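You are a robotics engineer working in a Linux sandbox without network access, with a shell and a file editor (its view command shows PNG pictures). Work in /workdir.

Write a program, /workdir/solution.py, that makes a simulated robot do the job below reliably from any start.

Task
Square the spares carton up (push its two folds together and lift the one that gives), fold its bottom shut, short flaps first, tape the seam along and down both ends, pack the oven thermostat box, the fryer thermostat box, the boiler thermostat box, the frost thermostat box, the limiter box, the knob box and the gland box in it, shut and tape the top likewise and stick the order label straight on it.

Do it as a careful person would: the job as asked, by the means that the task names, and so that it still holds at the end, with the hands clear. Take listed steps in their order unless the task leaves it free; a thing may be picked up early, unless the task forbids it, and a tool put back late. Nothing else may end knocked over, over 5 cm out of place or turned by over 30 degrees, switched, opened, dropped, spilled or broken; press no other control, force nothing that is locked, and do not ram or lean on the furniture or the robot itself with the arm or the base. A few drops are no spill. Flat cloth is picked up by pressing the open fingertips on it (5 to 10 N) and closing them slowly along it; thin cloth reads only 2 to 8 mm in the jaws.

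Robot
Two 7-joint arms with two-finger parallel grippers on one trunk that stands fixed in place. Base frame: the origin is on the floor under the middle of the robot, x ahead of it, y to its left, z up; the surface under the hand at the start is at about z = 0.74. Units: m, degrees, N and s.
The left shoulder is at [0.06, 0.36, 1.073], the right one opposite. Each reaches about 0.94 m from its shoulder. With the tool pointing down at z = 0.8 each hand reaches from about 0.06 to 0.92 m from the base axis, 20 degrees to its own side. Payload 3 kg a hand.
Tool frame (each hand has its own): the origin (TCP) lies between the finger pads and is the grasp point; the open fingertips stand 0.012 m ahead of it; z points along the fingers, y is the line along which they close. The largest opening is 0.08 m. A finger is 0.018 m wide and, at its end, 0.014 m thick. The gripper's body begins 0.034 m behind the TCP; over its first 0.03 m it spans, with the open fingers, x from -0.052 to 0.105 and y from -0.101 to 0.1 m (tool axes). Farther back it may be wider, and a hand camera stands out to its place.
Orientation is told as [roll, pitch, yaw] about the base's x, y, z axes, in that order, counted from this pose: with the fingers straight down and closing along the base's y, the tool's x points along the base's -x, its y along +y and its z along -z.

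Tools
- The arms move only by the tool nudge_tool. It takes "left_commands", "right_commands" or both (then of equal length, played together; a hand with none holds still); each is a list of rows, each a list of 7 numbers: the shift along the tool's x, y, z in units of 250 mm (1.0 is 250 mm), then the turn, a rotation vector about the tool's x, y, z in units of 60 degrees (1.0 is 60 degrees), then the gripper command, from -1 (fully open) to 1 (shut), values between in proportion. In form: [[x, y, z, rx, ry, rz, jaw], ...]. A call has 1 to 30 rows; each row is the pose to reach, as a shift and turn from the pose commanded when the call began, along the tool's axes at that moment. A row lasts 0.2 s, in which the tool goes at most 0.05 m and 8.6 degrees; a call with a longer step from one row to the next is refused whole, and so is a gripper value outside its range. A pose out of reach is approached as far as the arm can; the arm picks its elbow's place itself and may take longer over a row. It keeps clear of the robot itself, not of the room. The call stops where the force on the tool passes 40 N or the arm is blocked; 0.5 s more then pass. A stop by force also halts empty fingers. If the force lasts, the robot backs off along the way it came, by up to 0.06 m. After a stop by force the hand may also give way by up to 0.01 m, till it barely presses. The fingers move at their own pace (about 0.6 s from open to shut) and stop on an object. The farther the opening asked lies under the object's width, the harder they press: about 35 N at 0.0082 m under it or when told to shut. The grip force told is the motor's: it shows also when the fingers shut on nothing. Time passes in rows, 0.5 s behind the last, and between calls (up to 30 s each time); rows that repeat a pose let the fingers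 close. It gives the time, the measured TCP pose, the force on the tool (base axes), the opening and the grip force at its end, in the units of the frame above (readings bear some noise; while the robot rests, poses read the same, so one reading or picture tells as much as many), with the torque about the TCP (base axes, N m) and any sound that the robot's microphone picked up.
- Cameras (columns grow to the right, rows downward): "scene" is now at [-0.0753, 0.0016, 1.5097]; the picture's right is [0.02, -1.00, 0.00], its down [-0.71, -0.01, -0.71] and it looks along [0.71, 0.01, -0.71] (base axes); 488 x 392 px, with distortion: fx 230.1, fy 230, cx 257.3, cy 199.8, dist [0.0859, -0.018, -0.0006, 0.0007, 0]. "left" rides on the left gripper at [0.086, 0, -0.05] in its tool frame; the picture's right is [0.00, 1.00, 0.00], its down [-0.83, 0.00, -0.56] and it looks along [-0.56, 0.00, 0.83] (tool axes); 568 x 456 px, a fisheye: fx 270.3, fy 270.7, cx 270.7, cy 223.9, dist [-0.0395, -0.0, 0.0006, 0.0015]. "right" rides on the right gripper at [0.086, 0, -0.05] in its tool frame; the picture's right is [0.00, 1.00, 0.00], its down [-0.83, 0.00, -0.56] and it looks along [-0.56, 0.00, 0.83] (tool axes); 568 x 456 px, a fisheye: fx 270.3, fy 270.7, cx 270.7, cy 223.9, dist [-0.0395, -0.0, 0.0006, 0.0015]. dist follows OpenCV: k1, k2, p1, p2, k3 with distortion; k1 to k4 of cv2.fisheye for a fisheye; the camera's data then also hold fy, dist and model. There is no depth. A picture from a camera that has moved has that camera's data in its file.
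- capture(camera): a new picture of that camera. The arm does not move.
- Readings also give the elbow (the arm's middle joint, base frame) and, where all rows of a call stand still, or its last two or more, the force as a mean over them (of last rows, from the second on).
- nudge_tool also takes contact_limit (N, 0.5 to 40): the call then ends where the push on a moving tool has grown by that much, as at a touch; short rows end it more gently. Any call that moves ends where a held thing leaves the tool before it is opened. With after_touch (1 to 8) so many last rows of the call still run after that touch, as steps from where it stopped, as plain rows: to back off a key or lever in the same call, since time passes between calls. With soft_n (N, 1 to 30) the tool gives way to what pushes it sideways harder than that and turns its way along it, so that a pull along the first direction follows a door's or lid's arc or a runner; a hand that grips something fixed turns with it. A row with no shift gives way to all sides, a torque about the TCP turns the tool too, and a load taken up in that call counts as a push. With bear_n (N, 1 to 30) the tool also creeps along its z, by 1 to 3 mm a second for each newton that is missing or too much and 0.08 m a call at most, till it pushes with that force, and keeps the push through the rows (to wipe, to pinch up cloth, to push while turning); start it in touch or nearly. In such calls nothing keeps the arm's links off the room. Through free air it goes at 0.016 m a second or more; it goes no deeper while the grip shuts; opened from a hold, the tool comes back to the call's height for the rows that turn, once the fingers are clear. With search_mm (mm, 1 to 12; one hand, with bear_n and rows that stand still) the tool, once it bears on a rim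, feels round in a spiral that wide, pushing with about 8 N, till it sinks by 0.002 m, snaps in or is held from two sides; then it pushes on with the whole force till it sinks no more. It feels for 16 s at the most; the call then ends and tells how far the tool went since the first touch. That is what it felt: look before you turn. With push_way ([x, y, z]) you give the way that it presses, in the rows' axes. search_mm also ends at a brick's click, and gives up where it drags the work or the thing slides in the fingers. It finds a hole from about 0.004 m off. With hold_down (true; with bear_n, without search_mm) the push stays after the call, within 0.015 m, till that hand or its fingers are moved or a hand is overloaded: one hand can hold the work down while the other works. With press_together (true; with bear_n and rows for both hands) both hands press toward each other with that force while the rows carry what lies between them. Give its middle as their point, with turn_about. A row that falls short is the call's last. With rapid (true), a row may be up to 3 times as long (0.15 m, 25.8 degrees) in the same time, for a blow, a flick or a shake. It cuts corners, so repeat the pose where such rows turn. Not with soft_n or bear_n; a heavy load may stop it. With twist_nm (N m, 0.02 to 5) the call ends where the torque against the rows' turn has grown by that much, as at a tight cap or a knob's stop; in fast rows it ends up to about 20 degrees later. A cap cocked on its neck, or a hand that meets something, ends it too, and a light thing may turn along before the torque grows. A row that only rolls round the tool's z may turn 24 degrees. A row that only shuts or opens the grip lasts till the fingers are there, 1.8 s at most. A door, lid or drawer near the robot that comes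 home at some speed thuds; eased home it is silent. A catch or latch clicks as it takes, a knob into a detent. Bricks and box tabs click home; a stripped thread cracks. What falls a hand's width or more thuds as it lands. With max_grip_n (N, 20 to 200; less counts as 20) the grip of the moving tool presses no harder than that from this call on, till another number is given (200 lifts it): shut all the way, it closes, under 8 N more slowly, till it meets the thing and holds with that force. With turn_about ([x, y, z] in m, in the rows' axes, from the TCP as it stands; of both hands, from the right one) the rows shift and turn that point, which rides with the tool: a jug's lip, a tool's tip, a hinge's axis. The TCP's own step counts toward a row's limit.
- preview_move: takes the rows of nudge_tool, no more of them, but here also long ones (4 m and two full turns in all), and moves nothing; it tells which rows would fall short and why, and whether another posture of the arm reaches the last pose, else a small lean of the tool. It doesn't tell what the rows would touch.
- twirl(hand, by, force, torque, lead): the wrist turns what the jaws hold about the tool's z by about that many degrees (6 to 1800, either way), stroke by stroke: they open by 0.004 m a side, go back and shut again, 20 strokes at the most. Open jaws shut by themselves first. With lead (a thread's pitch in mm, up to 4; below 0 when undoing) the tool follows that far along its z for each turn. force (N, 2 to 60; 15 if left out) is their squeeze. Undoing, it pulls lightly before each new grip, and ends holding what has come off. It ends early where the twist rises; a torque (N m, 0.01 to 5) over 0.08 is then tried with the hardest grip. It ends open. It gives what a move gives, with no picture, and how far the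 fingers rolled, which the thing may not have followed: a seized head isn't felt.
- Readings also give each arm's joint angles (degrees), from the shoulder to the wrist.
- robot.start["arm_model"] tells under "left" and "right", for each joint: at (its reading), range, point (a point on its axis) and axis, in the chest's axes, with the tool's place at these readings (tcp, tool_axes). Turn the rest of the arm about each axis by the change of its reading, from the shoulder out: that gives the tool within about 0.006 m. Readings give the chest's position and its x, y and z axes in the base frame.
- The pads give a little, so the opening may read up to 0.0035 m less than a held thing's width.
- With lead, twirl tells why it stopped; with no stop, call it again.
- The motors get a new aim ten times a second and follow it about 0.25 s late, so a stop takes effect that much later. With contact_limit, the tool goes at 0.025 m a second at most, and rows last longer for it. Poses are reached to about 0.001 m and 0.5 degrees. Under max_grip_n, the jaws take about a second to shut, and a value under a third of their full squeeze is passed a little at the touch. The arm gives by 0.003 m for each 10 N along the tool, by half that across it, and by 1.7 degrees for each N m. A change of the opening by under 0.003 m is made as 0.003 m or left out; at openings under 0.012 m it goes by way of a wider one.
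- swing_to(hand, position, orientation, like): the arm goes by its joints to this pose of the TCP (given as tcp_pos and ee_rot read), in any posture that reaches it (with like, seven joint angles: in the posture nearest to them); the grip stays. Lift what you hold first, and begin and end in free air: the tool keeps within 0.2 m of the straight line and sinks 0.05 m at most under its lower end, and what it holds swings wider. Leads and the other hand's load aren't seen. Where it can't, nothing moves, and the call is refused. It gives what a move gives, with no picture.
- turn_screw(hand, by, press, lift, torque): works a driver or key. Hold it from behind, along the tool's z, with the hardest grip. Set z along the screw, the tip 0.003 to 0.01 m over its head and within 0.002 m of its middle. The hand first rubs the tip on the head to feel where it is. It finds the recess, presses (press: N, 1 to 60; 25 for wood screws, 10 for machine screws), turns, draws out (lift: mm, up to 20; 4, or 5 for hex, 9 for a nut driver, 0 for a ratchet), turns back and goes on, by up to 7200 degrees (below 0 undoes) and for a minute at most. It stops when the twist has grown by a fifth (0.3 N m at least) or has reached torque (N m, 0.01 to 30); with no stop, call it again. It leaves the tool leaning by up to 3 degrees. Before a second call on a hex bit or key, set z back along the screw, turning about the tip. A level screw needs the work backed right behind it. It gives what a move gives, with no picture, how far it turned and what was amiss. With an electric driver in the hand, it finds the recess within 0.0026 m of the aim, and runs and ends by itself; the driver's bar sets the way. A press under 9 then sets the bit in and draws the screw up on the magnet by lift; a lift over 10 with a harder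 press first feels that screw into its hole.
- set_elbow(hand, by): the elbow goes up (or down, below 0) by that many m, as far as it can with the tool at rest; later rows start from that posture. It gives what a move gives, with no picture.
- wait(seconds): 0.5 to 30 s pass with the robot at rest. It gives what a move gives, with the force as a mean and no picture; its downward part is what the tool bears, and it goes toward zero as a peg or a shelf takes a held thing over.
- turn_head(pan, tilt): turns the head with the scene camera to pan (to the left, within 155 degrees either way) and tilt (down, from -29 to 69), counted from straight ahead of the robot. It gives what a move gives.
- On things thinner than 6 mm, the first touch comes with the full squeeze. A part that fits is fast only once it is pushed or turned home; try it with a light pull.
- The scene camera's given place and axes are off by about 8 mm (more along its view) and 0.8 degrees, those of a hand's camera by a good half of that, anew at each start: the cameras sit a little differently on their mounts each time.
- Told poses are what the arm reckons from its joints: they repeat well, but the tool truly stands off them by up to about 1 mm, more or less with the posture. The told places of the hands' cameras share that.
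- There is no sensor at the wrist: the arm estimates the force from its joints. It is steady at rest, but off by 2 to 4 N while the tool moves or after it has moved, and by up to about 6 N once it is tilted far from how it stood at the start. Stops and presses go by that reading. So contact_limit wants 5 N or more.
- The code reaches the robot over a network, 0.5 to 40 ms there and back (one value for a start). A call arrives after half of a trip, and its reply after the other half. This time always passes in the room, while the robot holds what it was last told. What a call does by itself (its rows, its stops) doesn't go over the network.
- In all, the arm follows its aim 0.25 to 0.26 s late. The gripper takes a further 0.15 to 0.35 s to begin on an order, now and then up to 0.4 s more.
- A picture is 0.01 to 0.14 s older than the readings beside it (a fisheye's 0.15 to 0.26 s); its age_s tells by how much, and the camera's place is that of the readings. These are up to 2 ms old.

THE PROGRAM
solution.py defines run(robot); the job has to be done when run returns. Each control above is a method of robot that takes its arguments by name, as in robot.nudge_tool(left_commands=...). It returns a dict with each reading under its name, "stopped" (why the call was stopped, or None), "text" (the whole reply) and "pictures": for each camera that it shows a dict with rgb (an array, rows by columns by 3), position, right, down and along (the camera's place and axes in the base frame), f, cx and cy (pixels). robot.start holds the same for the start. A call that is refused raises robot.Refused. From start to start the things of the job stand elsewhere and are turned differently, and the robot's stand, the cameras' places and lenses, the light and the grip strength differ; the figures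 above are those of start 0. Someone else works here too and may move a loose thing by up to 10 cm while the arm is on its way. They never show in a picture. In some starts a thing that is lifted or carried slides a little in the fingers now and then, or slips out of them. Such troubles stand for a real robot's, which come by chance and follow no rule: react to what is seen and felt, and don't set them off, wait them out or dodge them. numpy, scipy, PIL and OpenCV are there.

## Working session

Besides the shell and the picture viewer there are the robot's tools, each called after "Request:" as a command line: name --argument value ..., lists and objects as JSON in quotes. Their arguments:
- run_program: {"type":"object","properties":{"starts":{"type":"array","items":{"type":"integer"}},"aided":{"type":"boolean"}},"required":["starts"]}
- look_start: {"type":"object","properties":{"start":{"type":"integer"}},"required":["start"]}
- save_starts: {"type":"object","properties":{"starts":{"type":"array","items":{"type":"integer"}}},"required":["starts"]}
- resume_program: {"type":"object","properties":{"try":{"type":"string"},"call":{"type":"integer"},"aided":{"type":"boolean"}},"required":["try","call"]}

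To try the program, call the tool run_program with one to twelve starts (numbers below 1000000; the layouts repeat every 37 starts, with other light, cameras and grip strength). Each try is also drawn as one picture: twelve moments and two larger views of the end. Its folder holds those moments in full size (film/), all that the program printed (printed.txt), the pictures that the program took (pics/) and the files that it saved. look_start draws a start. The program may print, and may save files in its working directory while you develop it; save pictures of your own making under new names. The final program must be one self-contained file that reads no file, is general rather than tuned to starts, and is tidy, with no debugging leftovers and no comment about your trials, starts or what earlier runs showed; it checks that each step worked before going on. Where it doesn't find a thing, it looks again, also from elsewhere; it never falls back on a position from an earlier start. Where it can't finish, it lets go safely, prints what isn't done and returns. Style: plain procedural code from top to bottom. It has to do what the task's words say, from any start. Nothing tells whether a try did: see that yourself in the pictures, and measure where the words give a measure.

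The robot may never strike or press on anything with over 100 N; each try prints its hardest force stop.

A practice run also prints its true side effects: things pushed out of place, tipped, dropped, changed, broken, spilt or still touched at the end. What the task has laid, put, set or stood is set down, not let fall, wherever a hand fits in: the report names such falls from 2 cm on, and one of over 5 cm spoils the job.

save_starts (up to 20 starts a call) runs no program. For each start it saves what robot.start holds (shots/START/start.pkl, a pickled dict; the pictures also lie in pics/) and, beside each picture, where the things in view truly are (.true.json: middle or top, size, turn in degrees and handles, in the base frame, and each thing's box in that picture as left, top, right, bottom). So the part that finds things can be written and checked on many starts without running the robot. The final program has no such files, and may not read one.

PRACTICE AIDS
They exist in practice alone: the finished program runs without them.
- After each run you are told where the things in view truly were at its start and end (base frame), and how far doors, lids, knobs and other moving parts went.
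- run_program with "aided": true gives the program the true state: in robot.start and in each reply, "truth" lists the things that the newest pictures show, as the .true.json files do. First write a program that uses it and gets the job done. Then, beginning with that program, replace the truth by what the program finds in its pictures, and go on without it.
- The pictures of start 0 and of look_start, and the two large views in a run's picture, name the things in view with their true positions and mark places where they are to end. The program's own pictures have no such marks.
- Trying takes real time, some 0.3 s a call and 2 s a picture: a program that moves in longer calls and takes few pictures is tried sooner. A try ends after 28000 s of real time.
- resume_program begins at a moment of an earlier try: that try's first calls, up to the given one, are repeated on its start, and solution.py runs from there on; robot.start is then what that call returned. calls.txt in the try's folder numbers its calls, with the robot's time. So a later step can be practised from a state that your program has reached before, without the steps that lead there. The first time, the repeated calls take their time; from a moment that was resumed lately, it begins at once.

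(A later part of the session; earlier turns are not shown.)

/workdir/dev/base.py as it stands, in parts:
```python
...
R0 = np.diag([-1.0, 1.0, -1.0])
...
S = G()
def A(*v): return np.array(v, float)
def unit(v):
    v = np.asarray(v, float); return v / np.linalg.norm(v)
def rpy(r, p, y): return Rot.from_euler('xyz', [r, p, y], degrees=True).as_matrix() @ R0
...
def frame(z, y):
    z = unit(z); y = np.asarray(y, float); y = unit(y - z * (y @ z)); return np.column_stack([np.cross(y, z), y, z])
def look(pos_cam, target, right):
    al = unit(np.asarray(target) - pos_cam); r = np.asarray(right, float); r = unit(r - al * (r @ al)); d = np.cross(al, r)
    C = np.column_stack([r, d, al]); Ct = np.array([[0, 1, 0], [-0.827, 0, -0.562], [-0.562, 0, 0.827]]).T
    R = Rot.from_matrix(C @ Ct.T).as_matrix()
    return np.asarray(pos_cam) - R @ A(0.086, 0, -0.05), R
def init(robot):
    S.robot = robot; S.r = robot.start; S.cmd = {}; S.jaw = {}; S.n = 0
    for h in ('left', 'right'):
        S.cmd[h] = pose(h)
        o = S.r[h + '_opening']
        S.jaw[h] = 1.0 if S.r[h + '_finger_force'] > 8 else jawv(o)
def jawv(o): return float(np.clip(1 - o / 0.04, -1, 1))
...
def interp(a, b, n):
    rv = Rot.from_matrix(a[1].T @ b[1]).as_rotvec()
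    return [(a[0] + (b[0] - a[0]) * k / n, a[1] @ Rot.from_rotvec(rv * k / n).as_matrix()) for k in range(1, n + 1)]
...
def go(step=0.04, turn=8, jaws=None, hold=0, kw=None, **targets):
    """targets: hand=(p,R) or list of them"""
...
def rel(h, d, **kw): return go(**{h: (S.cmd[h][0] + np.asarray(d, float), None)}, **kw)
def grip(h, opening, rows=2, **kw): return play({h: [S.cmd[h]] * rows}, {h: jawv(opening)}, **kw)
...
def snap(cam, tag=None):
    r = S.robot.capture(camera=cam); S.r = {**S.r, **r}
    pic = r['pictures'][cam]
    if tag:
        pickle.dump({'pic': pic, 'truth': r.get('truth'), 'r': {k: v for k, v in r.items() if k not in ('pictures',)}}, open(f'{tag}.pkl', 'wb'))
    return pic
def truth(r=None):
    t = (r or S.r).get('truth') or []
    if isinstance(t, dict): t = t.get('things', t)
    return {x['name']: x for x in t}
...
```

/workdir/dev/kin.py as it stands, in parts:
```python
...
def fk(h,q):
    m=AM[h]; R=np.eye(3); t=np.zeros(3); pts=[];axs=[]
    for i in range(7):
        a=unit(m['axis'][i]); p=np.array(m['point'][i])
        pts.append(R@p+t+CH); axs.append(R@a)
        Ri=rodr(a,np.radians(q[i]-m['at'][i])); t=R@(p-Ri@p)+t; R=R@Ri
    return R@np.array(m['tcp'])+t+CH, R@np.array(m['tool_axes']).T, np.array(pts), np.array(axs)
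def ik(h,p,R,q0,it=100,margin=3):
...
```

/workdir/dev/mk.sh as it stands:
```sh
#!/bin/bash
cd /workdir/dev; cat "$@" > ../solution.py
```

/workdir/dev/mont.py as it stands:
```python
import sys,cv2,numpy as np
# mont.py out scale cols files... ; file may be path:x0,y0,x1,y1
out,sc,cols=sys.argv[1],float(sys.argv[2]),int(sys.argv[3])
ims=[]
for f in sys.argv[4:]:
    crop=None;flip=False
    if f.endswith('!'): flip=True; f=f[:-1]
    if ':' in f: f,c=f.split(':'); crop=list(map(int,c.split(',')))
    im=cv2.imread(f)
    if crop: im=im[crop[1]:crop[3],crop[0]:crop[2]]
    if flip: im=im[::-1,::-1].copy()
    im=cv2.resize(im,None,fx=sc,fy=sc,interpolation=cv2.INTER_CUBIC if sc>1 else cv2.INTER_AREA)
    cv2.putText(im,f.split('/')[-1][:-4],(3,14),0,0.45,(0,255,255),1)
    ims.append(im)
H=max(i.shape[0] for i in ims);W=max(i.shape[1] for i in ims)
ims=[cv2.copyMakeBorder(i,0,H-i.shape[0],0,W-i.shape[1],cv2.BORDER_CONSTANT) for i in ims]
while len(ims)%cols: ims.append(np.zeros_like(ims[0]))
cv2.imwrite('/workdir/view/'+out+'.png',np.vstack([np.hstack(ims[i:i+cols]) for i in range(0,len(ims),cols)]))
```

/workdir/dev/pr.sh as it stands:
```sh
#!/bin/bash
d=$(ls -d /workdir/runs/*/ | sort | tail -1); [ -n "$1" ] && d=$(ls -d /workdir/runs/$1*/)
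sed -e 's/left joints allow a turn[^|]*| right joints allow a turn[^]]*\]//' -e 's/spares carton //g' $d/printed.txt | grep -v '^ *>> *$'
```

View /workdir/view/a.png

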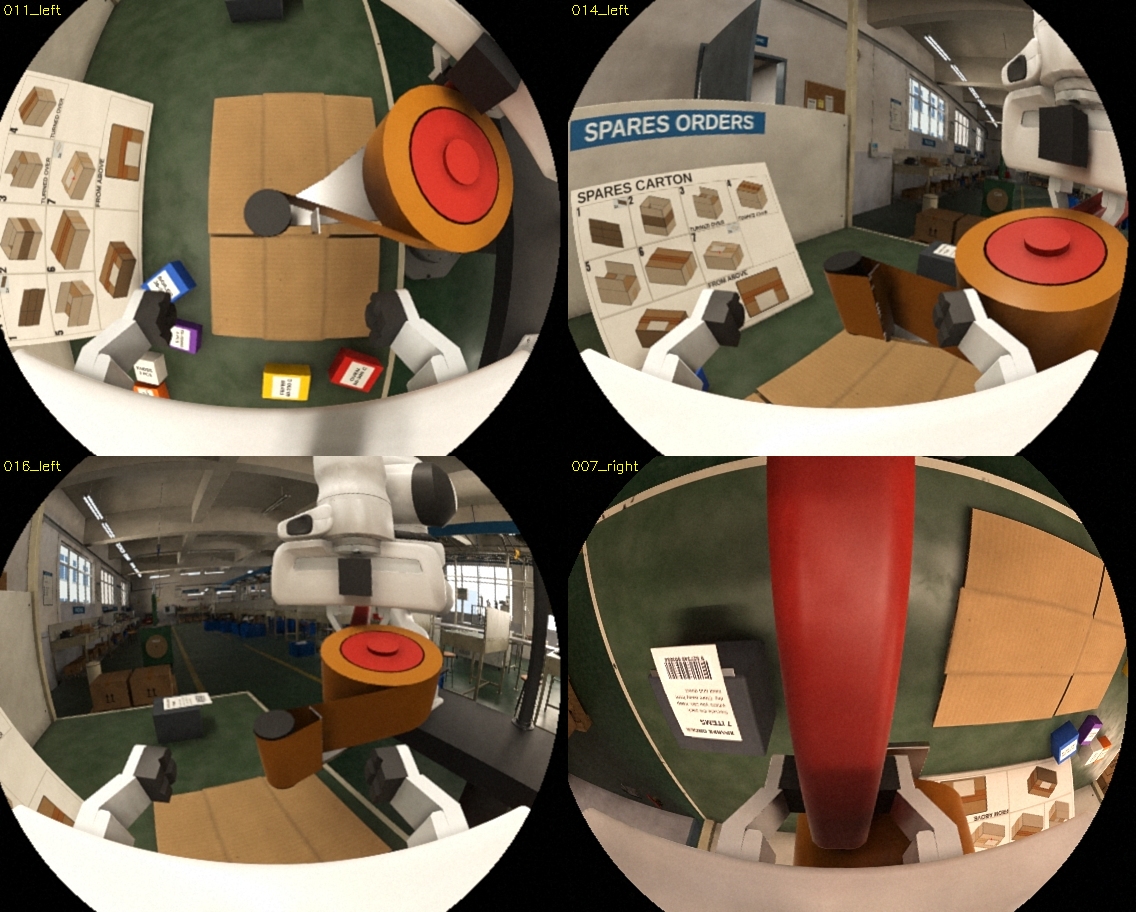

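View /workdir/view/b.png

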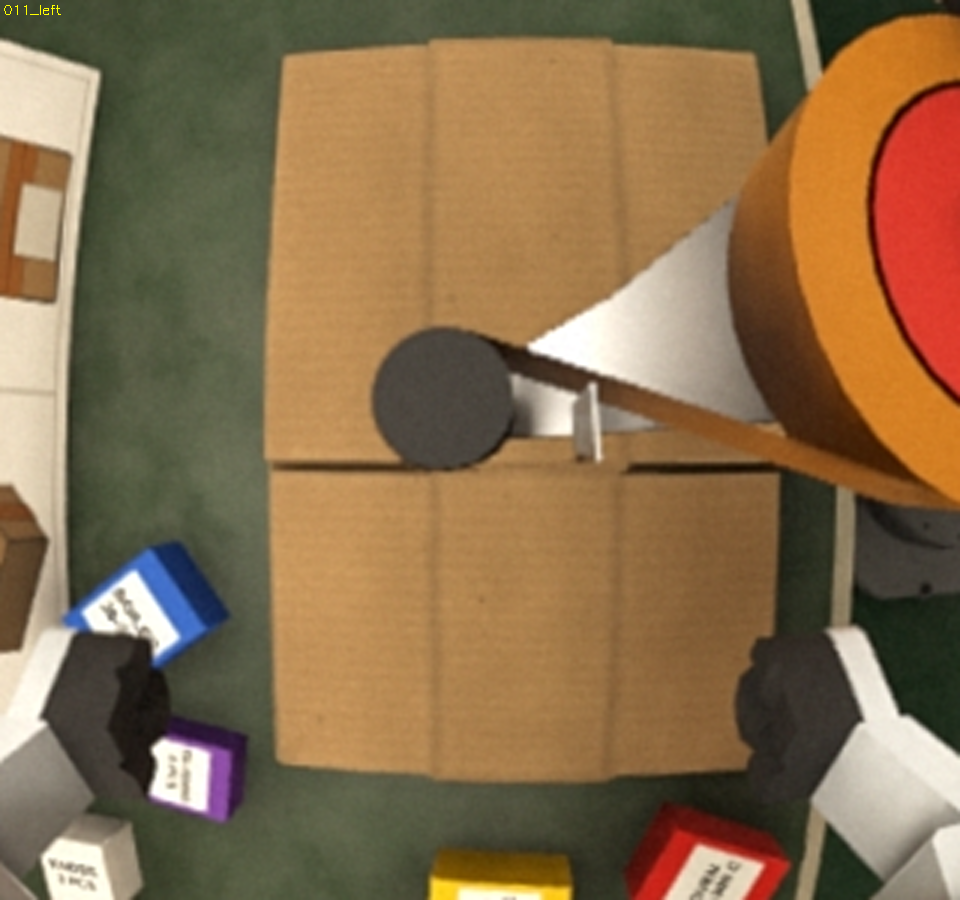

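```bash
cd /workdir/dev; cat > k1.py <<'EOF'
from kin import *
def gun(roller, m, beta):
    b=np.radians(beta); m=unit(m); z=A(0,0,1)
    g1=-(np.cos(b)*z+np.sin(b)*m); g2=-np.cos(b)*m+np.sin(b)*z
    Gm=np.column_stack([g1,g2,np.cross(g1,g2)])
    return np.asarray(roller)-Gm@A(0.182,-0.035,0), Gm@R0
def track(h,q,poses,tag):
    cur=fk(h,q)[:2]; ok=True
    for p in poses:
        for s in interp(cur,p,15):
            q,o=ik(h,s[0],s[1],q); ok&=o
        cur=p
        print(tag,np.round(p[0],3),ok,np.round(q),'elbow',np.round(fk(h,q)[2][3],2))
    return q
q0=[7.5, 9.7, -5.7, 125.5, 1.5, 44.8, 0.7]
for name,m,c in (('B',A(-1,0,0),A(0.64,0.0,0.934)),('A',A(0,1,0),A(0.62,0.0,0.934)),('D',unit(A(-1,1,0)),A(0.62,0.0,0.934))):
    track('right',q0,[gun(c+A(0,0,0.1),m,30),gun(c-0.136*m-A(0,0,0.055),m,-10),gun(c-0.136*m+A(0,0,0.012),m,10),gun(c+0.136*m+A(0,0,0.012),m,55),gun(c+0.136*m-A(0,0,0.055),m,55),gun(c+0.136*m-A(0,0,0.055),m,30)],name)
EOF
python3 k1.py
```

```text
B [0.579 0.    1.209] True [ 11.   3.   9. 118. 100.  73.  27.] elbow [ 0.15 -0.33  1.38]
B [0.842 0.    1.052] True [11. 68.  4. 40. 90. 77. 82.] elbow [ 0.38 -0.29  1.12]
B [0.779 0.    1.131] True [10. 42.  5. 72. 93. 76. 55.] elbow [ 0.33 -0.3   1.25]
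B [0.375 0.    1.079] True [ 15. -15.  14. 156. 116.  75. -19.] elbow [ 0.05 -0.34  1.4 ]
B [0.375 0.    1.012] True [ 15.  -3.  14. 155. 116.  78. -30.] elbow [ 0.12 -0.32  1.39]
B [0.443 0.    1.054] True [ 13.  -1.  12. 145. 110.  76.   3.] elbow [ 0.13 -0.33  1.39]
A [0.62  0.061 1.209] False [ 37.   1.  11. 131. 161.  60. -69.] elbow [ 0.12 -0.3   1.39]
A [ 0.62  -0.202  1.052] False [106. -96. -94. 148. 161.  74. -87.] elbow [ 0.23 -0.64  1.03]
A [ 0.62  -0.139  1.131] False [ 121.  -96.  -83.  146.  161.   85. -116.] elbow [ 0.29 -0.59  1.05]
A [0.62  0.265 1.079] False [ 161.  -96.  -84.  100.  161.  104. -156.] elbow [ 0.38 -0.39  1.05]
A [0.62  0.265 1.012] False [ 161.  -96.  -89.   99.  161.  103. -150.] elbow [ 0.38 -0.38  1.04]
A [0.62  0.197 1.054] False [ 161.  -96.  -86.  105.  161.  100. -128.] elbow [ 0.38 -0.38  1.05]
D [0.577 0.043 1.209] False [ 19.  -3.  18. 120. 161.  28. -14.] elbow [ 0.11 -0.32  1.39]
D [ 0.763 -0.143  1.052] False [  4.  23.   7. 110. 135.  51.  39.] elbow [ 0.26 -0.33  1.33]
D [ 0.718 -0.098  1.131] False [  9.  11.   8. 115. 138.  44.  21.] elbow [ 0.2  -0.32  1.37]
D [0.433 0.187 1.079] False [ 18.   9.  40. 131. 161.  50. -72.] elbow [ 0.15 -0.27  1.38]
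D [0.433 0.187 1.012] False [ -24.   96.   84.  130.  161.   61. -146.] elbow [ 0.38 -0.41  1.03]
D [0.481 0.139 1.054] False [ -33.   96.   89.  131.  161.   53. -125.] elbow [ 0.37 -0.46  1.04]
```

```bash
cd /workdir/dev; cat > g2.py <<'EOF'

def gun(roller, m, beta):
    b=np.radians(beta); m=unit(m); z=A(0,0,1)
    g1=-(np.cos(b)*z+np.sin(b)*m); g2=-np.cos(b)*m+np.sin(b)*z
    Gm=np.column_stack([g1,g2,np.cross(g1,g2)])
    return np.asarray(roller)-Gm@A(0.182,-0.035,0), Gm@R0
def gb(tag):
    r=S.r; snd = [l for l in r['text'].split('\n') if not l.startswith(('left', 'right', 'clock', 'chest', 'head', 'pictures', 'taken'))]
    print(tag, r['clock'], r['stopped'], r['right_tcp_pos'], r['right_ee_rot'], 'F', r['right_ft_force'], 'T', r['right_ft_torque'], r['right_opening'], r['right_finger_force'], 'FL', r['left_ft_force'], snd)
def tt():
    for n,t in truth().items():
        if 'tape' in n: print('     ',{k:v for k,v in t.items() if k not in ('box',)})
def run(robot):
    init(robot)
    D = rpy(0, 0, 0); m=A(-1,0,0)
    go(right=(A(0.612, -0.342, 0.88), D), jaws={'right': jawv(0.06)})
    go(right=(A(0.612, -0.342, 0.769), D), step=0.02, hold=1)
    grip('right', -0.01, 4)
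    go(right=(A(0.612, -0.342, 1.0), D), step=0.02)
    RL=frame((0,-0.5,-0.866),(1,0,0))
    go(left=(A(0.635,0.13,0.85),RL), right=gun((0.74,-0.06,0.85),m,30), turn=5, jaws={'left':jawv(0.08)}, hold=2); gb('over')
    go(left=(A(0.635,0.13,0.75),RL), kw=dict(contact_limit=10)); gb('hold')
    snap('left'); snap('scene'); tt()
    for z in (0.775,0.768,0.764,0.760,0.756):
        go(right=gun((0.74,-0.06,z),m,30), step=0.01, hold=2); gb(f'z{z}')
    snap('left'); tt()
    for x in (0.72,0.70,0.66,0.62):
        go(right=gun((x,-0.06,0.756),m,30), step=0.005); gb(f'x{x}')
        snap('left'); tt()
    snap('scene')
EOF
./mk.sh base.py g2.py
```

```text
(no output)
```

Request:
run_program --starts '[5]' --aided true

```text
start 5: the program ran to its end; ended at 32 s after 23 calls; force stops 0; side effects: sp gun is still touched; sp fryer is still touched; picture: runs/016_start5/film.png
truly, at the start (base frame, m): spares carton middle [0.635, 0.07, 0.742], turned -90.0 degrees; oven thermostat box middle [0.53, 0.245, 0.76], turned -113.0 degrees; spares carton inside top [0.59, 0.07, 0.828], turned -90.0 degrees; fryer thermostat box middle [0.645, 0.265, 0.76], turned -93.0 degrees; boiler thermostat box middle [0.841, 0.105, 0.76], turned 126.0 degrees; frost thermostat box middle [0.593, 0.42, 0.76], turned 90.0 degrees; limiter box middle [0.909, 0.337, 0.758], turned 97.0 degrees; knob box middle [0.897, 0.27, 0.761], turned -177.0 degrees; gland box middle [0.822, 0.192, 0.755], turned 82.0 degrees; order label middle [0.675, -0.485, 0.815], turned -90.0 degrees; spares carton back bottom flap middle [0.541, -0.1, 0.752], turned to 0.0 degrees (shut 90.0, open 0.0); spares carton back wall middle [0.635, -0.1, 0.752], turned to 178.0 degrees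 (shut 90.0, open 0.0); spares carton front bottom flap middle [0.541, 0.07, 0.742], turned to 0.0 degrees (shut 90.0, open 0.0); spares carton back top flap middle [0.729, -0.1, 0.752], turned to 0.0 degrees (shut 90.0, open 0.0); red tape gun middle [0.654, -0.325, 0.769], turned 0.0 degrees; spares carton left bottom flap middle [0.545, 0.105, 0.749], turned to 0.0 degrees (shut 90.0, open 0.0)
truly, at the end (base frame, m): spares carton middle [0.635, 0.07, 0.743], turned -90.0 degrees; oven thermostat box middle [0.53, 0.245, 0.76], turned -113.0 degrees; spares carton inside top [0.59, 0.069, 0.83], turned -90.0 degrees; fryer thermostat box middle [0.645, 0.266, 0.76], turned -93.0 degrees; boiler thermostat box middle [0.841, 0.105, 0.76], turned 126.0 degrees; frost thermostat box middle [0.593, 0.42, 0.76], turned 90.0 degrees; limiter box middle [0.909, 0.337, 0.758], turned 97.0 degrees; knob box middle [0.897, 0.27, 0.761], turned -177.0 degrees; order label middle [0.675, -0.485, 0.815], turned -90.0 degrees; spares carton left wall middle [0.635, 0.105, 0.751], turned to 2.0 degrees (shut 90.0, open 0.0); red tape gun middle [0.599, -0.061, 0.91], turned 0.0 degrees; spares carton left bottom flap middle [0.545, 0.105, 0.751], turned to 0.0 degrees (shut 90.0, open 0.0); spares carton left top flap middle [0.725, 0.105, 0.751], turned to 0.0 degrees (shut 90.0, open 0.0); spares carton front bottom flap middle [0.541, 0.07, 0.743], turned to 0.0 degrees (shut 90.0, open 0.0); spares carton front top flap middle [0.729, 0.07, 0.743], turned to 0.0 degrees (shut 90.0, open 0.0); spares carton back bottom flap middle [0.541, -0.1, 0.751], turned to 0.0 degrees (shut 90.0, open 0.0)
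truly, parts that move: spares carton back bottom flap turns from 90 (shut) to 0 (open) degrees: 0 at the start, 0 to 0 on the way, 0 at the end; spares carton back wall turns from 90 (shut) to 0 (open) degrees: 178 at the start, 178 to 178 on the way, 178 at the end; spares carton front bottom flap turns from 90 (shut) to 0 (open) degrees: 0 at the start, 0 to 0 on the way, 0 at the end; spares carton back top flap turns from 90 (shut) to 0 (open) degrees: 0 at the start, 0 to 0 on the way, 0 at the end; spares carton left bottom flap turns from 90 (shut) to 0 (open) degrees: 0 at the start, 0 to 0 on the way, 0 at the end; spares carton left wall turns from 90 (shut) to 0 (open) degrees: 2 at the start, 2 to 2 on the way, 2 at the end; spares carton left top flap turns from 90 (shut) to 0 (open) degrees: 0 at the start, 0 to 0 on the way, 0 at the end; spares carton front top flap turns from 90 (shut) to 0 (open) degrees: 0 at the start, 0 to 0 on the way, 0 at the end
t hand): the force on the tool changed by as much as was asked; the commanded pose now lies on the row's line, as far along as the tool got"]
      {'name': 'red tape gun', 'centre': [0.716, -0.062, 0.996], 'size': [0.307, 0.125, 0.058], 'yaw': 0.0, 'tilt': 90, 'foot_top_z': [0.831, 1.16], 'handles': [[0.655, -0.062, 1.068]]}
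z0.775 20.4 None [0.679, -0.0598, 0.9495] [90.5, 60.1, 0.4] F [-5.2, -0.1, -6.3] T [0.18, 0.4, -0.89] 0.0218 29.0 FL [-1.5, -2.4, 0.9] []
z0.768 21.5 None [0.679, -0.0602, 0.9426] [90.5, 60.2, 0.4] F [-5.4, 0.2, -6.4] T [0.18, 0.38, -0.76] 0.0218 28.7 FL [-1.7, -2.2, 1.2] []
z0.764 22.6 None [0.679, -0.0596, 0.9408] [90.6, 59.5, 0.5] F [-6.2, 1.1, 0.0] T [0.25, -0.03, -0.67] 0.0218 28.7 FL [-1.5, -2.4, 1.2] []
z0.76 23.7 None [0.6796, -0.0591, 0.94] [90.6, 58.8, 0.5] F [-6.7, 0.3, 5.6] T [0.06, -0.21, -0.66] 0.0218 29.4 FL [-1.3, -2.4, 1.1] []
z0.756 24.9 None [0.6795, -0.0592, 0.9383] [91.0, 58.1, 0.9] F [-7.8, -0.3, 11.6] T [0.05, -0.52, -0.64] 0.0218 29.2 FL [-1.4, -2.2, 1.0] []
      {'name': 'red tape gun', 'centre': [0.717, -0.061, 0.911], 'size': [0.307, 0.125, 0.058], 'yaw': 1.0, 'tilt': 91, 'foot_top_z': [0.748, 1.074], 'handles': [[0.652, -0.061, 0.981]]}
x0.72 26.2 None [0.6603, -0.0595, 0.9356] [91.0, 58.1, 0.7] F [-3.4, -0.1, 4.5] T [0.17, -0.69, -0.77] 0.0226 29.3 FL [-1.7, -2.3, 1.0] []
      {'name': 'red tape gun', 'centre': [0.699, -0.061, 0.91], 'size': [0.307, 0.125, 0.058], 'yaw': 1.0, 'tilt': 91, 'foot_top_z': [0.748, 1.072], 'handles': [[0.631, -0.062, 0.977]]}
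x0.7 27.6 None [0.6409, -0.0591, 0.9351] [90.8, 58.0, 0.6] F [-3.0, 0.1, 5.3] T [0.11, -0.8, -0.65] 0.0226 29.1 FL [-1.8, -2.4, 1.1] []
      {'name': 'red tape gun', 'centre': [0.679, -0.061, 0.91], 'size': [0.307, 0.125, 0.058], 'yaw': 0.0, 'tilt': 91, 'foot_top_z': [0.748, 1.072], 'handles': [[0.612, -0.061, 0.977]]}
x0.66 29.7 None [0.6006, -0.0599, 0.935] [91.0, 58.3, 0.8] F [-4.6, 0.7, 3.2] T [0.22, -0.73, -0.77] 0.0229 28.6 FL [-1.8, -2.3, 0.9] []
      {'name': 'red tape gun', 'centre': [0.639, -0.062, 0.91], 'size': [0.307, 0.125, 0.058], 'yaw': 1.0, 'tilt': 91, 'foot_top_z': [0.748, 1.072], 'handles': [[0.571, -0.062, 0.977]]}
x0.62 31.9 None [0.561, -0.0596, 0.9349] [90.9, 58.3, 0.7] F [-3.8, -0.4, 4.3] T [0.25, -0.53, -0.55] 0.0229 29.2 FL [-1.8, -2.2, 0.9] []
      {'name': 'red tape gun', 'centre': [0.599, -0.061, 0.91], 'size': [0.307, 0.125, 0.058], 'yaw': 1.0, 'tilt': 91, 'foot_top_z': [0.748, 1.072], 'handles': [[0.532, -0.061, 0.977]]}
```

```bash
cd /workdir; ls runs/016_start5/pics/*.png; dev/pr.sh | head -3 | cut -c1-300; P=runs/016_start5/pics; python3 dev/mont.py a 1.0 2 $P/007_left.png! $P/014_left.png! $P/022_left.png! $P/023_scene.png
```

```text
runs/016_start5/pics/000_left.png
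runs/016_start5/pics/000_right.png
runs/016_start5/pics/000_scene.png
runs/016_start5/pics/009_left.png
runs/016_start5/pics/010_scene.png
runs/016_start5/pics/017_left.png
runs/016_start5/pics/019_left.png
runs/016_start5/pics/021_left.png
runs/016_start5/pics/024_left.png
runs/016_start5/pics/026_left.png
runs/016_start5/pics/027_scene.png
over 14.1 None [0.6795, -0.0598, 1.0246] [90.5, 60.2, 0.4] F [-6.1, -1.2, -6.4] T [0.06, 0.41, -0.71] 0.0218 28.3 FL [0.1, -1.6, 1.2] []
hold 17.8 stopped in row 3 (left hand): the force on the tool changed by as much as was asked; the commanded pose now lies on the row's line, as far along as the tool got [0.6794, -0.0601, 1.0247] [90.5, 60.2, 0.4] F [-4.9, -0.4, -6.4] T [0.09, 0.46, -0.56] 0.0218 28.7 FL [-2.2, -2.4, -0.1] ["stoppe
      {'name': 'red tape gun', 'centre': [0.716, -0.062, 0.996], 'size': [0.307, 0.125, 0.058], 'yaw': 0.0, 'tilt': 90, 'foot_top_z': [0.831, 1.16], 'handles': [[0.655, -0.062, 1.068]]}[ WARN:0@0.008] global loadsave.cpp:275 findDecoder imread_('runs/016_start5/pics/007_left.png'): can't open/read file: check file path/integrity
Traceback (most recent call last):
  File "/workdir/dev/mont.py", line 11, in <module>
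    if flip: im=im[::-1,::-1].copy()
                ~~^^^^^^^^^^^
TypeError: 'NoneType' object is not subscriptable
```

View /workdir/view/a.png

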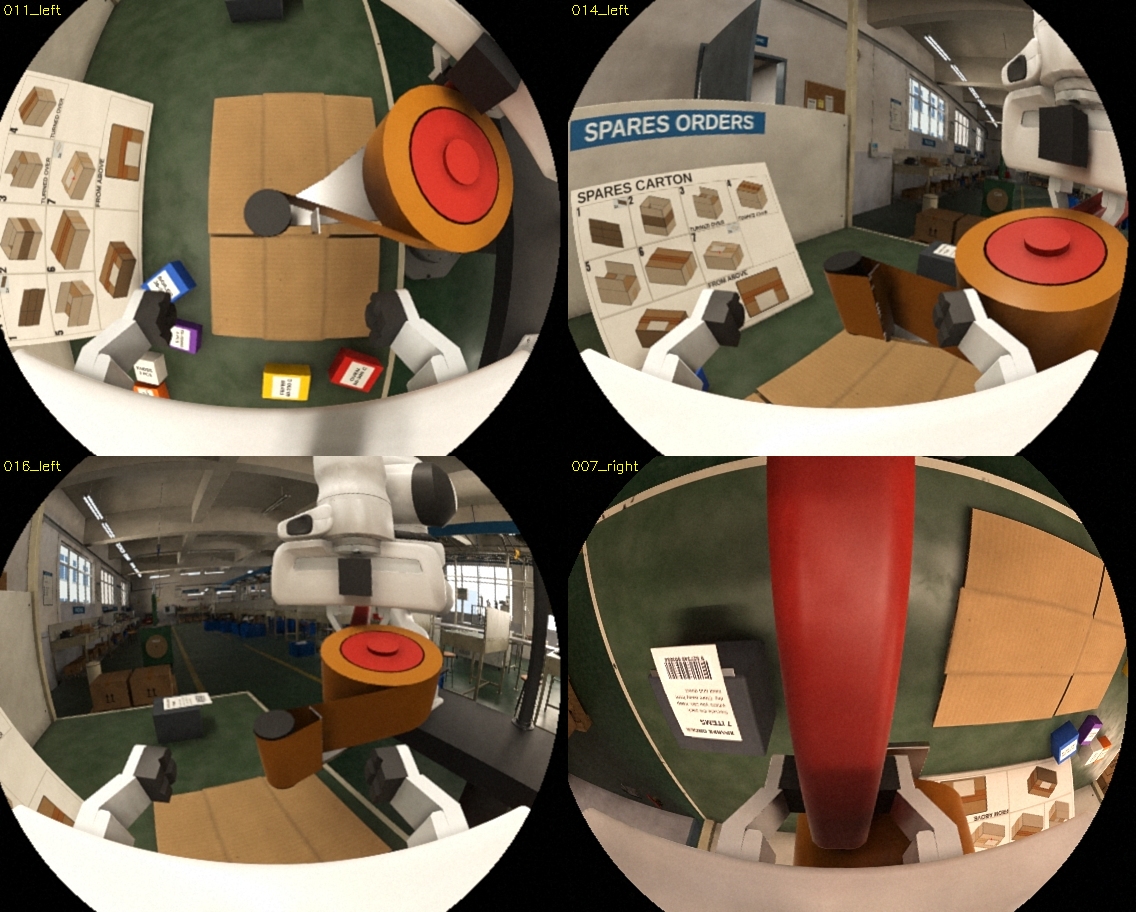

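```bash
cd /workdir; cat > dev/lp.py <<'EOF'
import sys,glob,os,cv2,numpy as np
# lp.py scale cols sel [run] [crop=cam:x0,y0,x1,y1]: montage of last run's pictures -> view/a.png ; sel: 'all' | python slice | comma list, optional cam prefix l/r/s ; hand cams are turned 180
sc,cols,sel=float(sys.argv[1]),int(sys.argv[2]),sys.argv[3]
run=sorted(glob.glob('/workdir/runs/*/'))[-1]; crops={}; out='a'; flip=True
for a in sys.argv[4:]:
    if ':' in a: c,v=a.split(':'); crops[c]=list(map(int,v.split(',')))
    elif a=='noflip': flip=False
    elif a[0].isdigit(): run=sorted(glob.glob('/workdir/runs/'+a+'*/'))[-1]
    else: out=a
fs=[f for f in sorted(glob.glob(run+'pics/*.png')) if not os.path.basename(f).startswith('000')]
if sel[0] in 'lrs': fs=[f for f in fs if os.path.basename(f).split('_')[1][0]==sel[0]]; sel=sel[1:] or 'all'
if sel!='all': fs=eval('fs['+sel+']') if ':' in sel else [fs[int(i)] for i in sel.split(',')]
ims=[]
for f in fs:
    im=cv2.imread(f); cam=os.path.basename(f).split('_')[1][0]
    if cam!='s' and flip: im=im[::-1,::-1].copy()
    if cam in crops: c=crops[cam]; im=im[c[1]:c[3],c[0]:c[2]]
    s=sc*(1 if not ims else ims[0].shape[0]/sc/im.shape[0])
    im=cv2.resize(im,None,fx=s,fy=s,interpolation=cv2.INTER_CUBIC if s>1 else cv2.INTER_AREA)
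    cv2.putText(im,os.path.basename(f)[:-4],(3,12),0,0.4,(0,255,255),1); ims.append(im)
H=max(i.shape[0] for i in ims);W=max(i.shape[1] for i in ims)
ims=[cv2.copyMakeBorder(i,0,H-i.shape[0],0,W-i.shape[1],cv2.BORDER_CONSTANT) for i in ims]
while len(ims)%cols: ims.append(np.zeros_like(ims[0]))
im=np.vstack([np.hstack(ims[i:i+cols]) for i in range(0,len(ims),cols)]); cv2.imwrite('/workdir/view/'+out+'.png',im); print(run,len(fs),im.shape)
EOF
python3 dev/lp.py 0.9 2 0,2,6,7 noflip
```

```text
/workdir/runs/016_start5/ 4 (820, 1022, 3)
```

View /workdir/view/a.png

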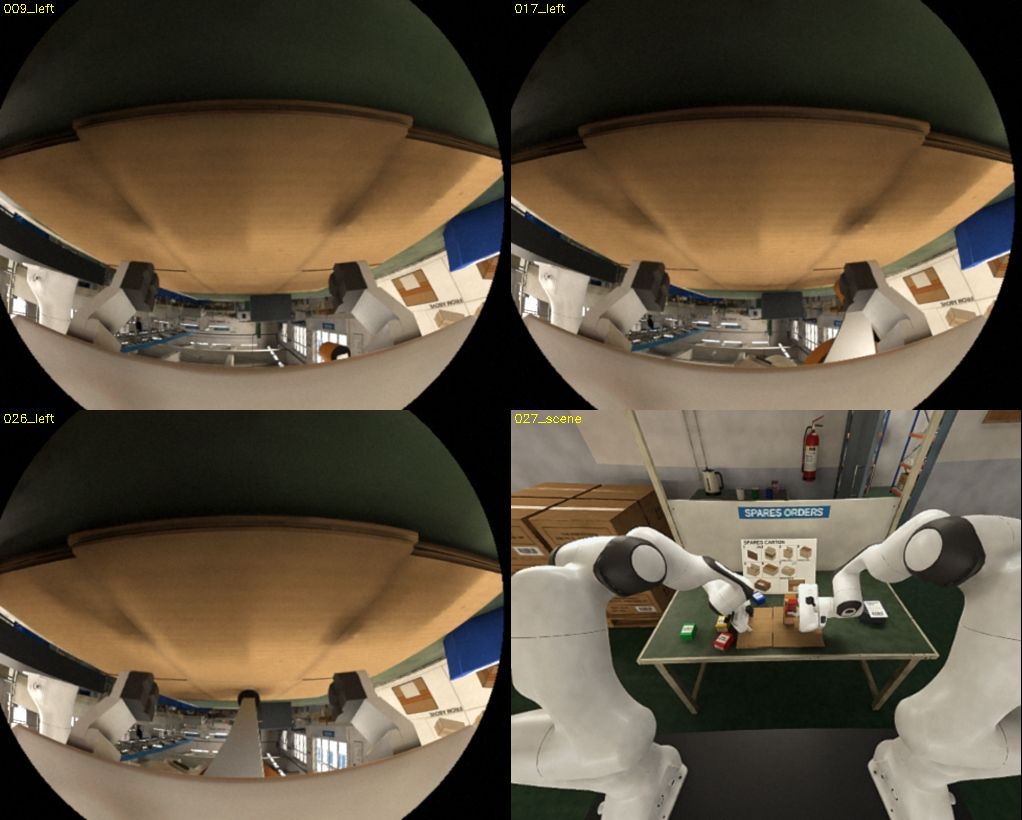

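```bash
cd /workdir/dev; python3 - <<'EOF'
s=open('g2.py').read(); head=s[:s.index('def run')]
open('gunlib.py','w').write(head)
EOF
cat > g3.py <<'EOF'
def run(robot):
    init(robot); m=A(-1,0,0)
    S.cmd['right']=gun((0.62,-0.06,0.756),m,30)
    rel('left',(0,0,0.12))
    pl,Rl=look(A(0.68,0.17,0.93),A(0.68,-0.06,0.75),(1,0,0))
    go(left=(pl,Rl)); snap('left'); print(list(truth()))
    for z in (0.765,0.78,0.80):
        go(right=gun((0.62,-0.06,z),m,30), step=0.005); gb(f'z{z}')
    snap('left')
    for b in (15,0,-15,-30):
        go(right=gun((0.61,-0.06,0.80),m,b), step=0.01, turn=3); gb(f'b{b}')
        snap('left')
EOF
./mk.sh base.py gunlib.py g3.py
```

```text
(no output)
```

Request:
resume_program --try "016_start5" --call 23 --aided true

```text
start 5: the program ran to its end; ended at 45 s after 15 calls; force stops 0; side effects: sp gun is still touched; picture: runs/017_start5/film.png
truly, at the start (base frame, m): spares carton middle [0.635, 0.07, 0.742], turned -90.0 degrees; oven thermostat box middle [0.53, 0.245, 0.76], turned -113.0 degrees; spares carton inside top [0.59, 0.07, 0.828], turned -90.0 degrees; fryer thermostat box middle [0.645, 0.265, 0.76], turned -93.0 degrees; boiler thermostat box middle [0.841, 0.105, 0.76], turned 126.0 degrees; frost thermostat box middle [0.593, 0.42, 0.76], turned 90.0 degrees; limiter box middle [0.909, 0.337, 0.758], turned 97.0 degrees; knob box middle [0.897, 0.27, 0.761], turned -177.0 degrees; gland box middle [0.822, 0.192, 0.755], turned 82.0 degrees; order label middle [0.675, -0.485, 0.815], turned -90.0 degrees; spares carton back bottom flap middle [0.541, -0.1, 0.752], turned to 0.0 degrees (shut 90.0, open 0.0); spares carton back wall middle [0.635, -0.1, 0.752], turned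 to 178.0 degrees (shut 90.0, open 0.0); spares carton front bottom flap middle [0.541, 0.07, 0.742], turned to 0.0 degrees (shut 90.0, open 0.0); spares carton back top flap middle [0.729, -0.1, 0.752], turned to 0.0 degrees (shut 90.0, open 0.0); red tape gun middle [0.654, -0.325, 0.769], turned 0.0 degrees; spares carton left bottom flap middle [0.545, 0.105, 0.749], turned to 0.0 degrees (shut 90.0, open 0.0)
truly, at the end (base frame, m): spares carton middle [0.635, 0.07, 0.742], turned -90.0 degrees; oven thermostat box middle [0.53, 0.245, 0.76], turned -113.0 degrees; spares carton inside top [0.59, 0.07, 0.828], turned -90.0 degrees; fryer thermostat box middle [0.645, 0.266, 0.76], turned -93.0 degrees; boiler thermostat box middle [0.841, 0.105, 0.76], turned 126.0 degrees; frost thermostat box middle [0.593, 0.42, 0.76], turned 90.0 degrees; limiter box middle [0.909, 0.337, 0.758], turned 97.0 degrees; knob box middle [0.897, 0.27, 0.761], turned -177.0 degrees; gland box middle [0.822, 0.192, 0.755], turned 82.0 degrees; order label middle [0.675, -0.485, 0.815], turned -90.0 degrees; red tape gun middle [0.726, -0.061, 0.894], turned 179.0 degrees; spares carton left top flap middle [0.725, 0.105, 0.749], turned to 0.0 degrees (shut 90.0, open 0.0); spares carton left wall middle [0.635, 0.105, 0.749], turned to 2.0 degrees (shut 90.0, open 0.0); spares carton front top flap middle [0.729, 0.07, 0.742], turned to 0.0 degrees (shut 90.0, open 0.0); spares carton back top flap middle [0.729, -0.1, 0.751], turned to 0.4 degrees (shut 90.0, open 0.0); spares carton left bottom flap middle [0.545, 0.105, 0.749], turned to 0.0 degrees (shut 90.0, open 0.0)
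truly, parts that move: spares carton back bottom flap turns from 90 (shut) to 0 (open) degrees: 0 at the start, 0 to 0 on the way, 0 at the end; spares carton back wall turns from 90 (shut) to 0 (open) degrees: 178 at the start, 178 to 178 on the way, 178 at the end; spares carton front bottom flap turns from 90 (shut) to 0 (open) degrees: 0 at the start, 0 to 0 on the way, 0 at the end; spares carton back top flap turns from 90 (shut) to 0 (open) degrees: 0 at the start, 0 to 0.4 on the way, 0.4 at the end; spares carton left bottom flap turns from 90 (shut) to 0 (open) degrees: 0 at the start, 0 to 0 on the way, 0 at the end; spares carton left wall turns from 90 (shut) to 0 (open) degrees: 2 at the start, 2 to 2 on the way, 2 at the end; spares carton left top flap turns from 90 (shut) to 0 (open) degrees: 0 at the start, 0 to 0 on the way, 0 at the end; spares carton front top flap turns from 90 (shut) to 0 (open) degrees: 0 at the start, 0 to 0 on the way, 0 at the end
['spares carton', 'oven thermostat box', 'spares carton inside', 'fryer thermostat box', 'boiler thermostat box', 'frost thermostat box', 'limiter box', 'knob box', 'gland box', 'order label', 'red tape gun', 'spares carton left top flap', 'spares carton left wall', 'spares carton front top flap', 'spares carton back bottom flap', 'spares carton back wall']
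z0.765 35.9 None [0.5588, -0.0598, 0.9403] [90.5, 59.7, 0.4] F [-4.6, -0.3, -1.1] T [0.12, 0.14, -0.97] 0.0218 28.9 FL [-3.2, -1.0, 0.0] []
z0.78 37.0 None [0.5594, -0.0601, 0.9546] [90.6, 60.2, 0.5] F [-6.7, 0.1, -7.6] T [0.15, 0.27, -1.05] 0.0218 28.7 FL [-3.2, -1.0, 0.0] []
z0.8 38.3 None [0.5599, -0.0593, 0.9747] [90.5, 60.2, 0.5] F [-4.4, -0.6, -7.1] T [0.3, 0.33, -0.86] 0.0218 29.0 FL [-3.2, -1.0, -0.1] []
b15 39.9 None [0.5966, -0.0601, 0.9845] [91.6, 74.9, 1.5] F [-6.8, 0.3, -5.9] T [0.04, 0.54, -1.05] 0.0218 29.1 FL [-3.1, -0.5, -0.5] []
b0 41.4 None [0.6456, -0.0598, 0.9818] [165.1, 90.0, 74.7] F [-5.6, 0.6, -6.0] T [-0.01, 0.23, -0.64] 0.0218 28.6 FL [-3.2, -0.5, -0.5] []
b-15 43.0 None [0.6912, -0.0599, 0.9661] [-91.1, 75.1, 178.9] F [-5.3, -0.6, -6.9] T [-0.03, 0.03, -0.83] 0.0218 28.6 FL [-1.6, -0.9, -0.9] []
b-30 44.5 None [0.7315, -0.0597, 0.9396] [-90.2, 60.0, 179.7] F [-5.7, -0.8, -5.6] T [-0.1, -0.1, -0.79] 0.0218 28.6 FL [-1.8, -2.2, -1.1] []
```

```bash
cd /workdir; dev/pr.sh | cut -c1-300; python3 dev/lp.py 0.9 3 all l:60,60,520,420
```

```text
['spares carton', 'oven thermostat box', 'inside', 'fryer thermostat box', 'boiler thermostat box', 'frost thermostat box', 'limiter box', 'knob box', 'gland box', 'order label', 'red tape gun', 'left top flap', 'left wall', 'front top flap', 'back bottom flap', 'back wall']
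z0.765 35.9 None [0.5588, -0.0598, 0.9403] [90.5, 59.7, 0.4] F [-4.6, -0.3, -1.1] T [0.12, 0.14, -0.97] 0.0218 28.9 FL [-3.2, -1.0, 0.0] []
z0.78 37.0 None [0.5594, -0.0601, 0.9546] [90.6, 60.2, 0.5] F [-6.7, 0.1, -7.6] T [0.15, 0.27, -1.05] 0.0218 28.7 FL [-3.2, -1.0, 0.0] []
z0.8 38.3 None [0.5599, -0.0593, 0.9747] [90.5, 60.2, 0.5] F [-4.4, -0.6, -7.1] T [0.3, 0.33, -0.86] 0.0218 29.0 FL [-3.2, -1.0, -0.1] []
b15 39.9 None [0.5966, -0.0601, 0.9845] [91.6, 74.9, 1.5] F [-6.8, 0.3, -5.9] T [0.04, 0.54, -1.05] 0.0218 29.1 FL [-3.1, -0.5, -0.5] []
b0 41.4 None [0.6456, -0.0598, 0.9818] [165.1, 90.0, 74.7] F [-5.6, 0.6, -6.0] T [-0.01, 0.23, -0.64] 0.0218 28.6 FL [-3.2, -0.5, -0.5] []
b-15 43.0 None [0.6912, -0.0599, 0.9661] [-91.1, 75.1, 178.9] F [-5.3, -0.6, -6.9] T [-0.03, 0.03, -0.83] 0.0218 28.6 FL [-1.6, -0.9, -0.9] []
b-30 44.5 None [0.7315, -0.0597, 0.9396] [-90.2, 60.0, 179.7] F [-5.7, -0.8, -5.6] T [-0.1, -0.1, -0.79] 0.0218 28.6 FL [-1.8, -2.2, -1.1] []
/workdir/runs/017_start5/ 7 (1059, 1353, 3)
```

View /workdir/view/a.png

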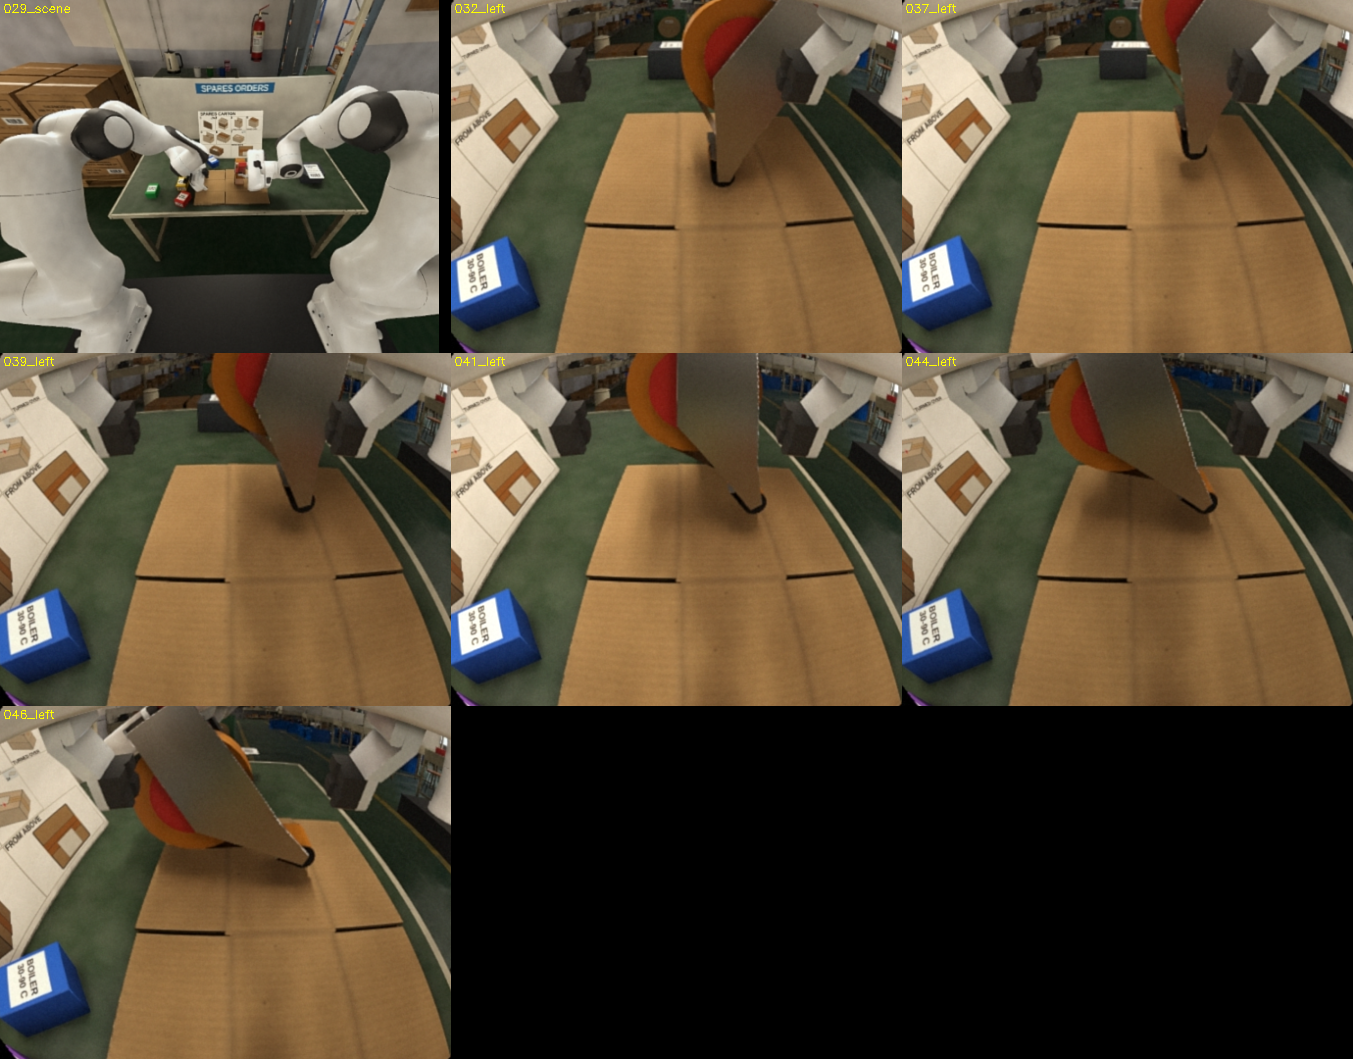

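```bash
cd /workdir; python3 dev/lp.py 5 3 l0,3,5 l:290,150,410,270
```

```text
/workdir/runs/017_start5/ 3 (600, 1800, 3)
```

View /workdir/view/a.png

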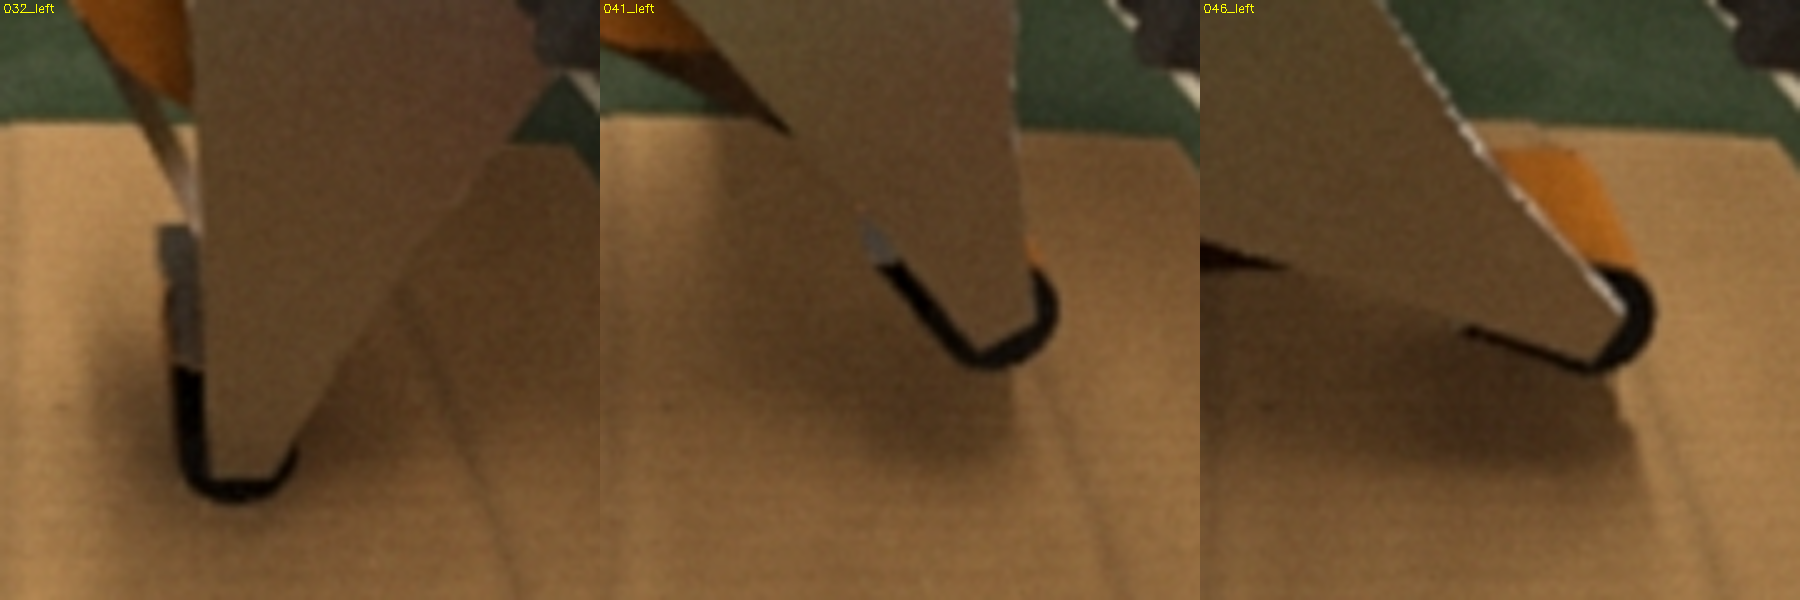

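```bash
cd /workdir/dev; cat > g4.py <<'EOF'
def run(robot):
    init(robot); m=A(-1,0,0); y=-0.06
    go(right=gun((0.745,y,0.80),m,-38), step=0.02, turn=3); gb('over')
    for z in (0.772,0.766,0.762,0.758,0.754):
        go(right=gun((0.745,y,z),m,-38), step=0.01, hold=1); gb(f'z{z}')
    snap('left')
    go(right=gun((0.74,y,0.756),m,-30), step=0.005, turn=2); gb('r')
    go(right=gun((0.72,y,0.758),m,-10), step=0.005, turn=2); gb('r')
    snap('left')
    go(right=gun((0.66,y,0.758),m,10), step=0.005, turn=2); gb('r')
    snap('left')
    go(right=gun((0.64,y,0.79),m,10), step=0.005, turn=2); gb('up')
    snap('left')
EOF
./mk.sh base.py gunlib.py g4.py
```

```text
(no output)
```

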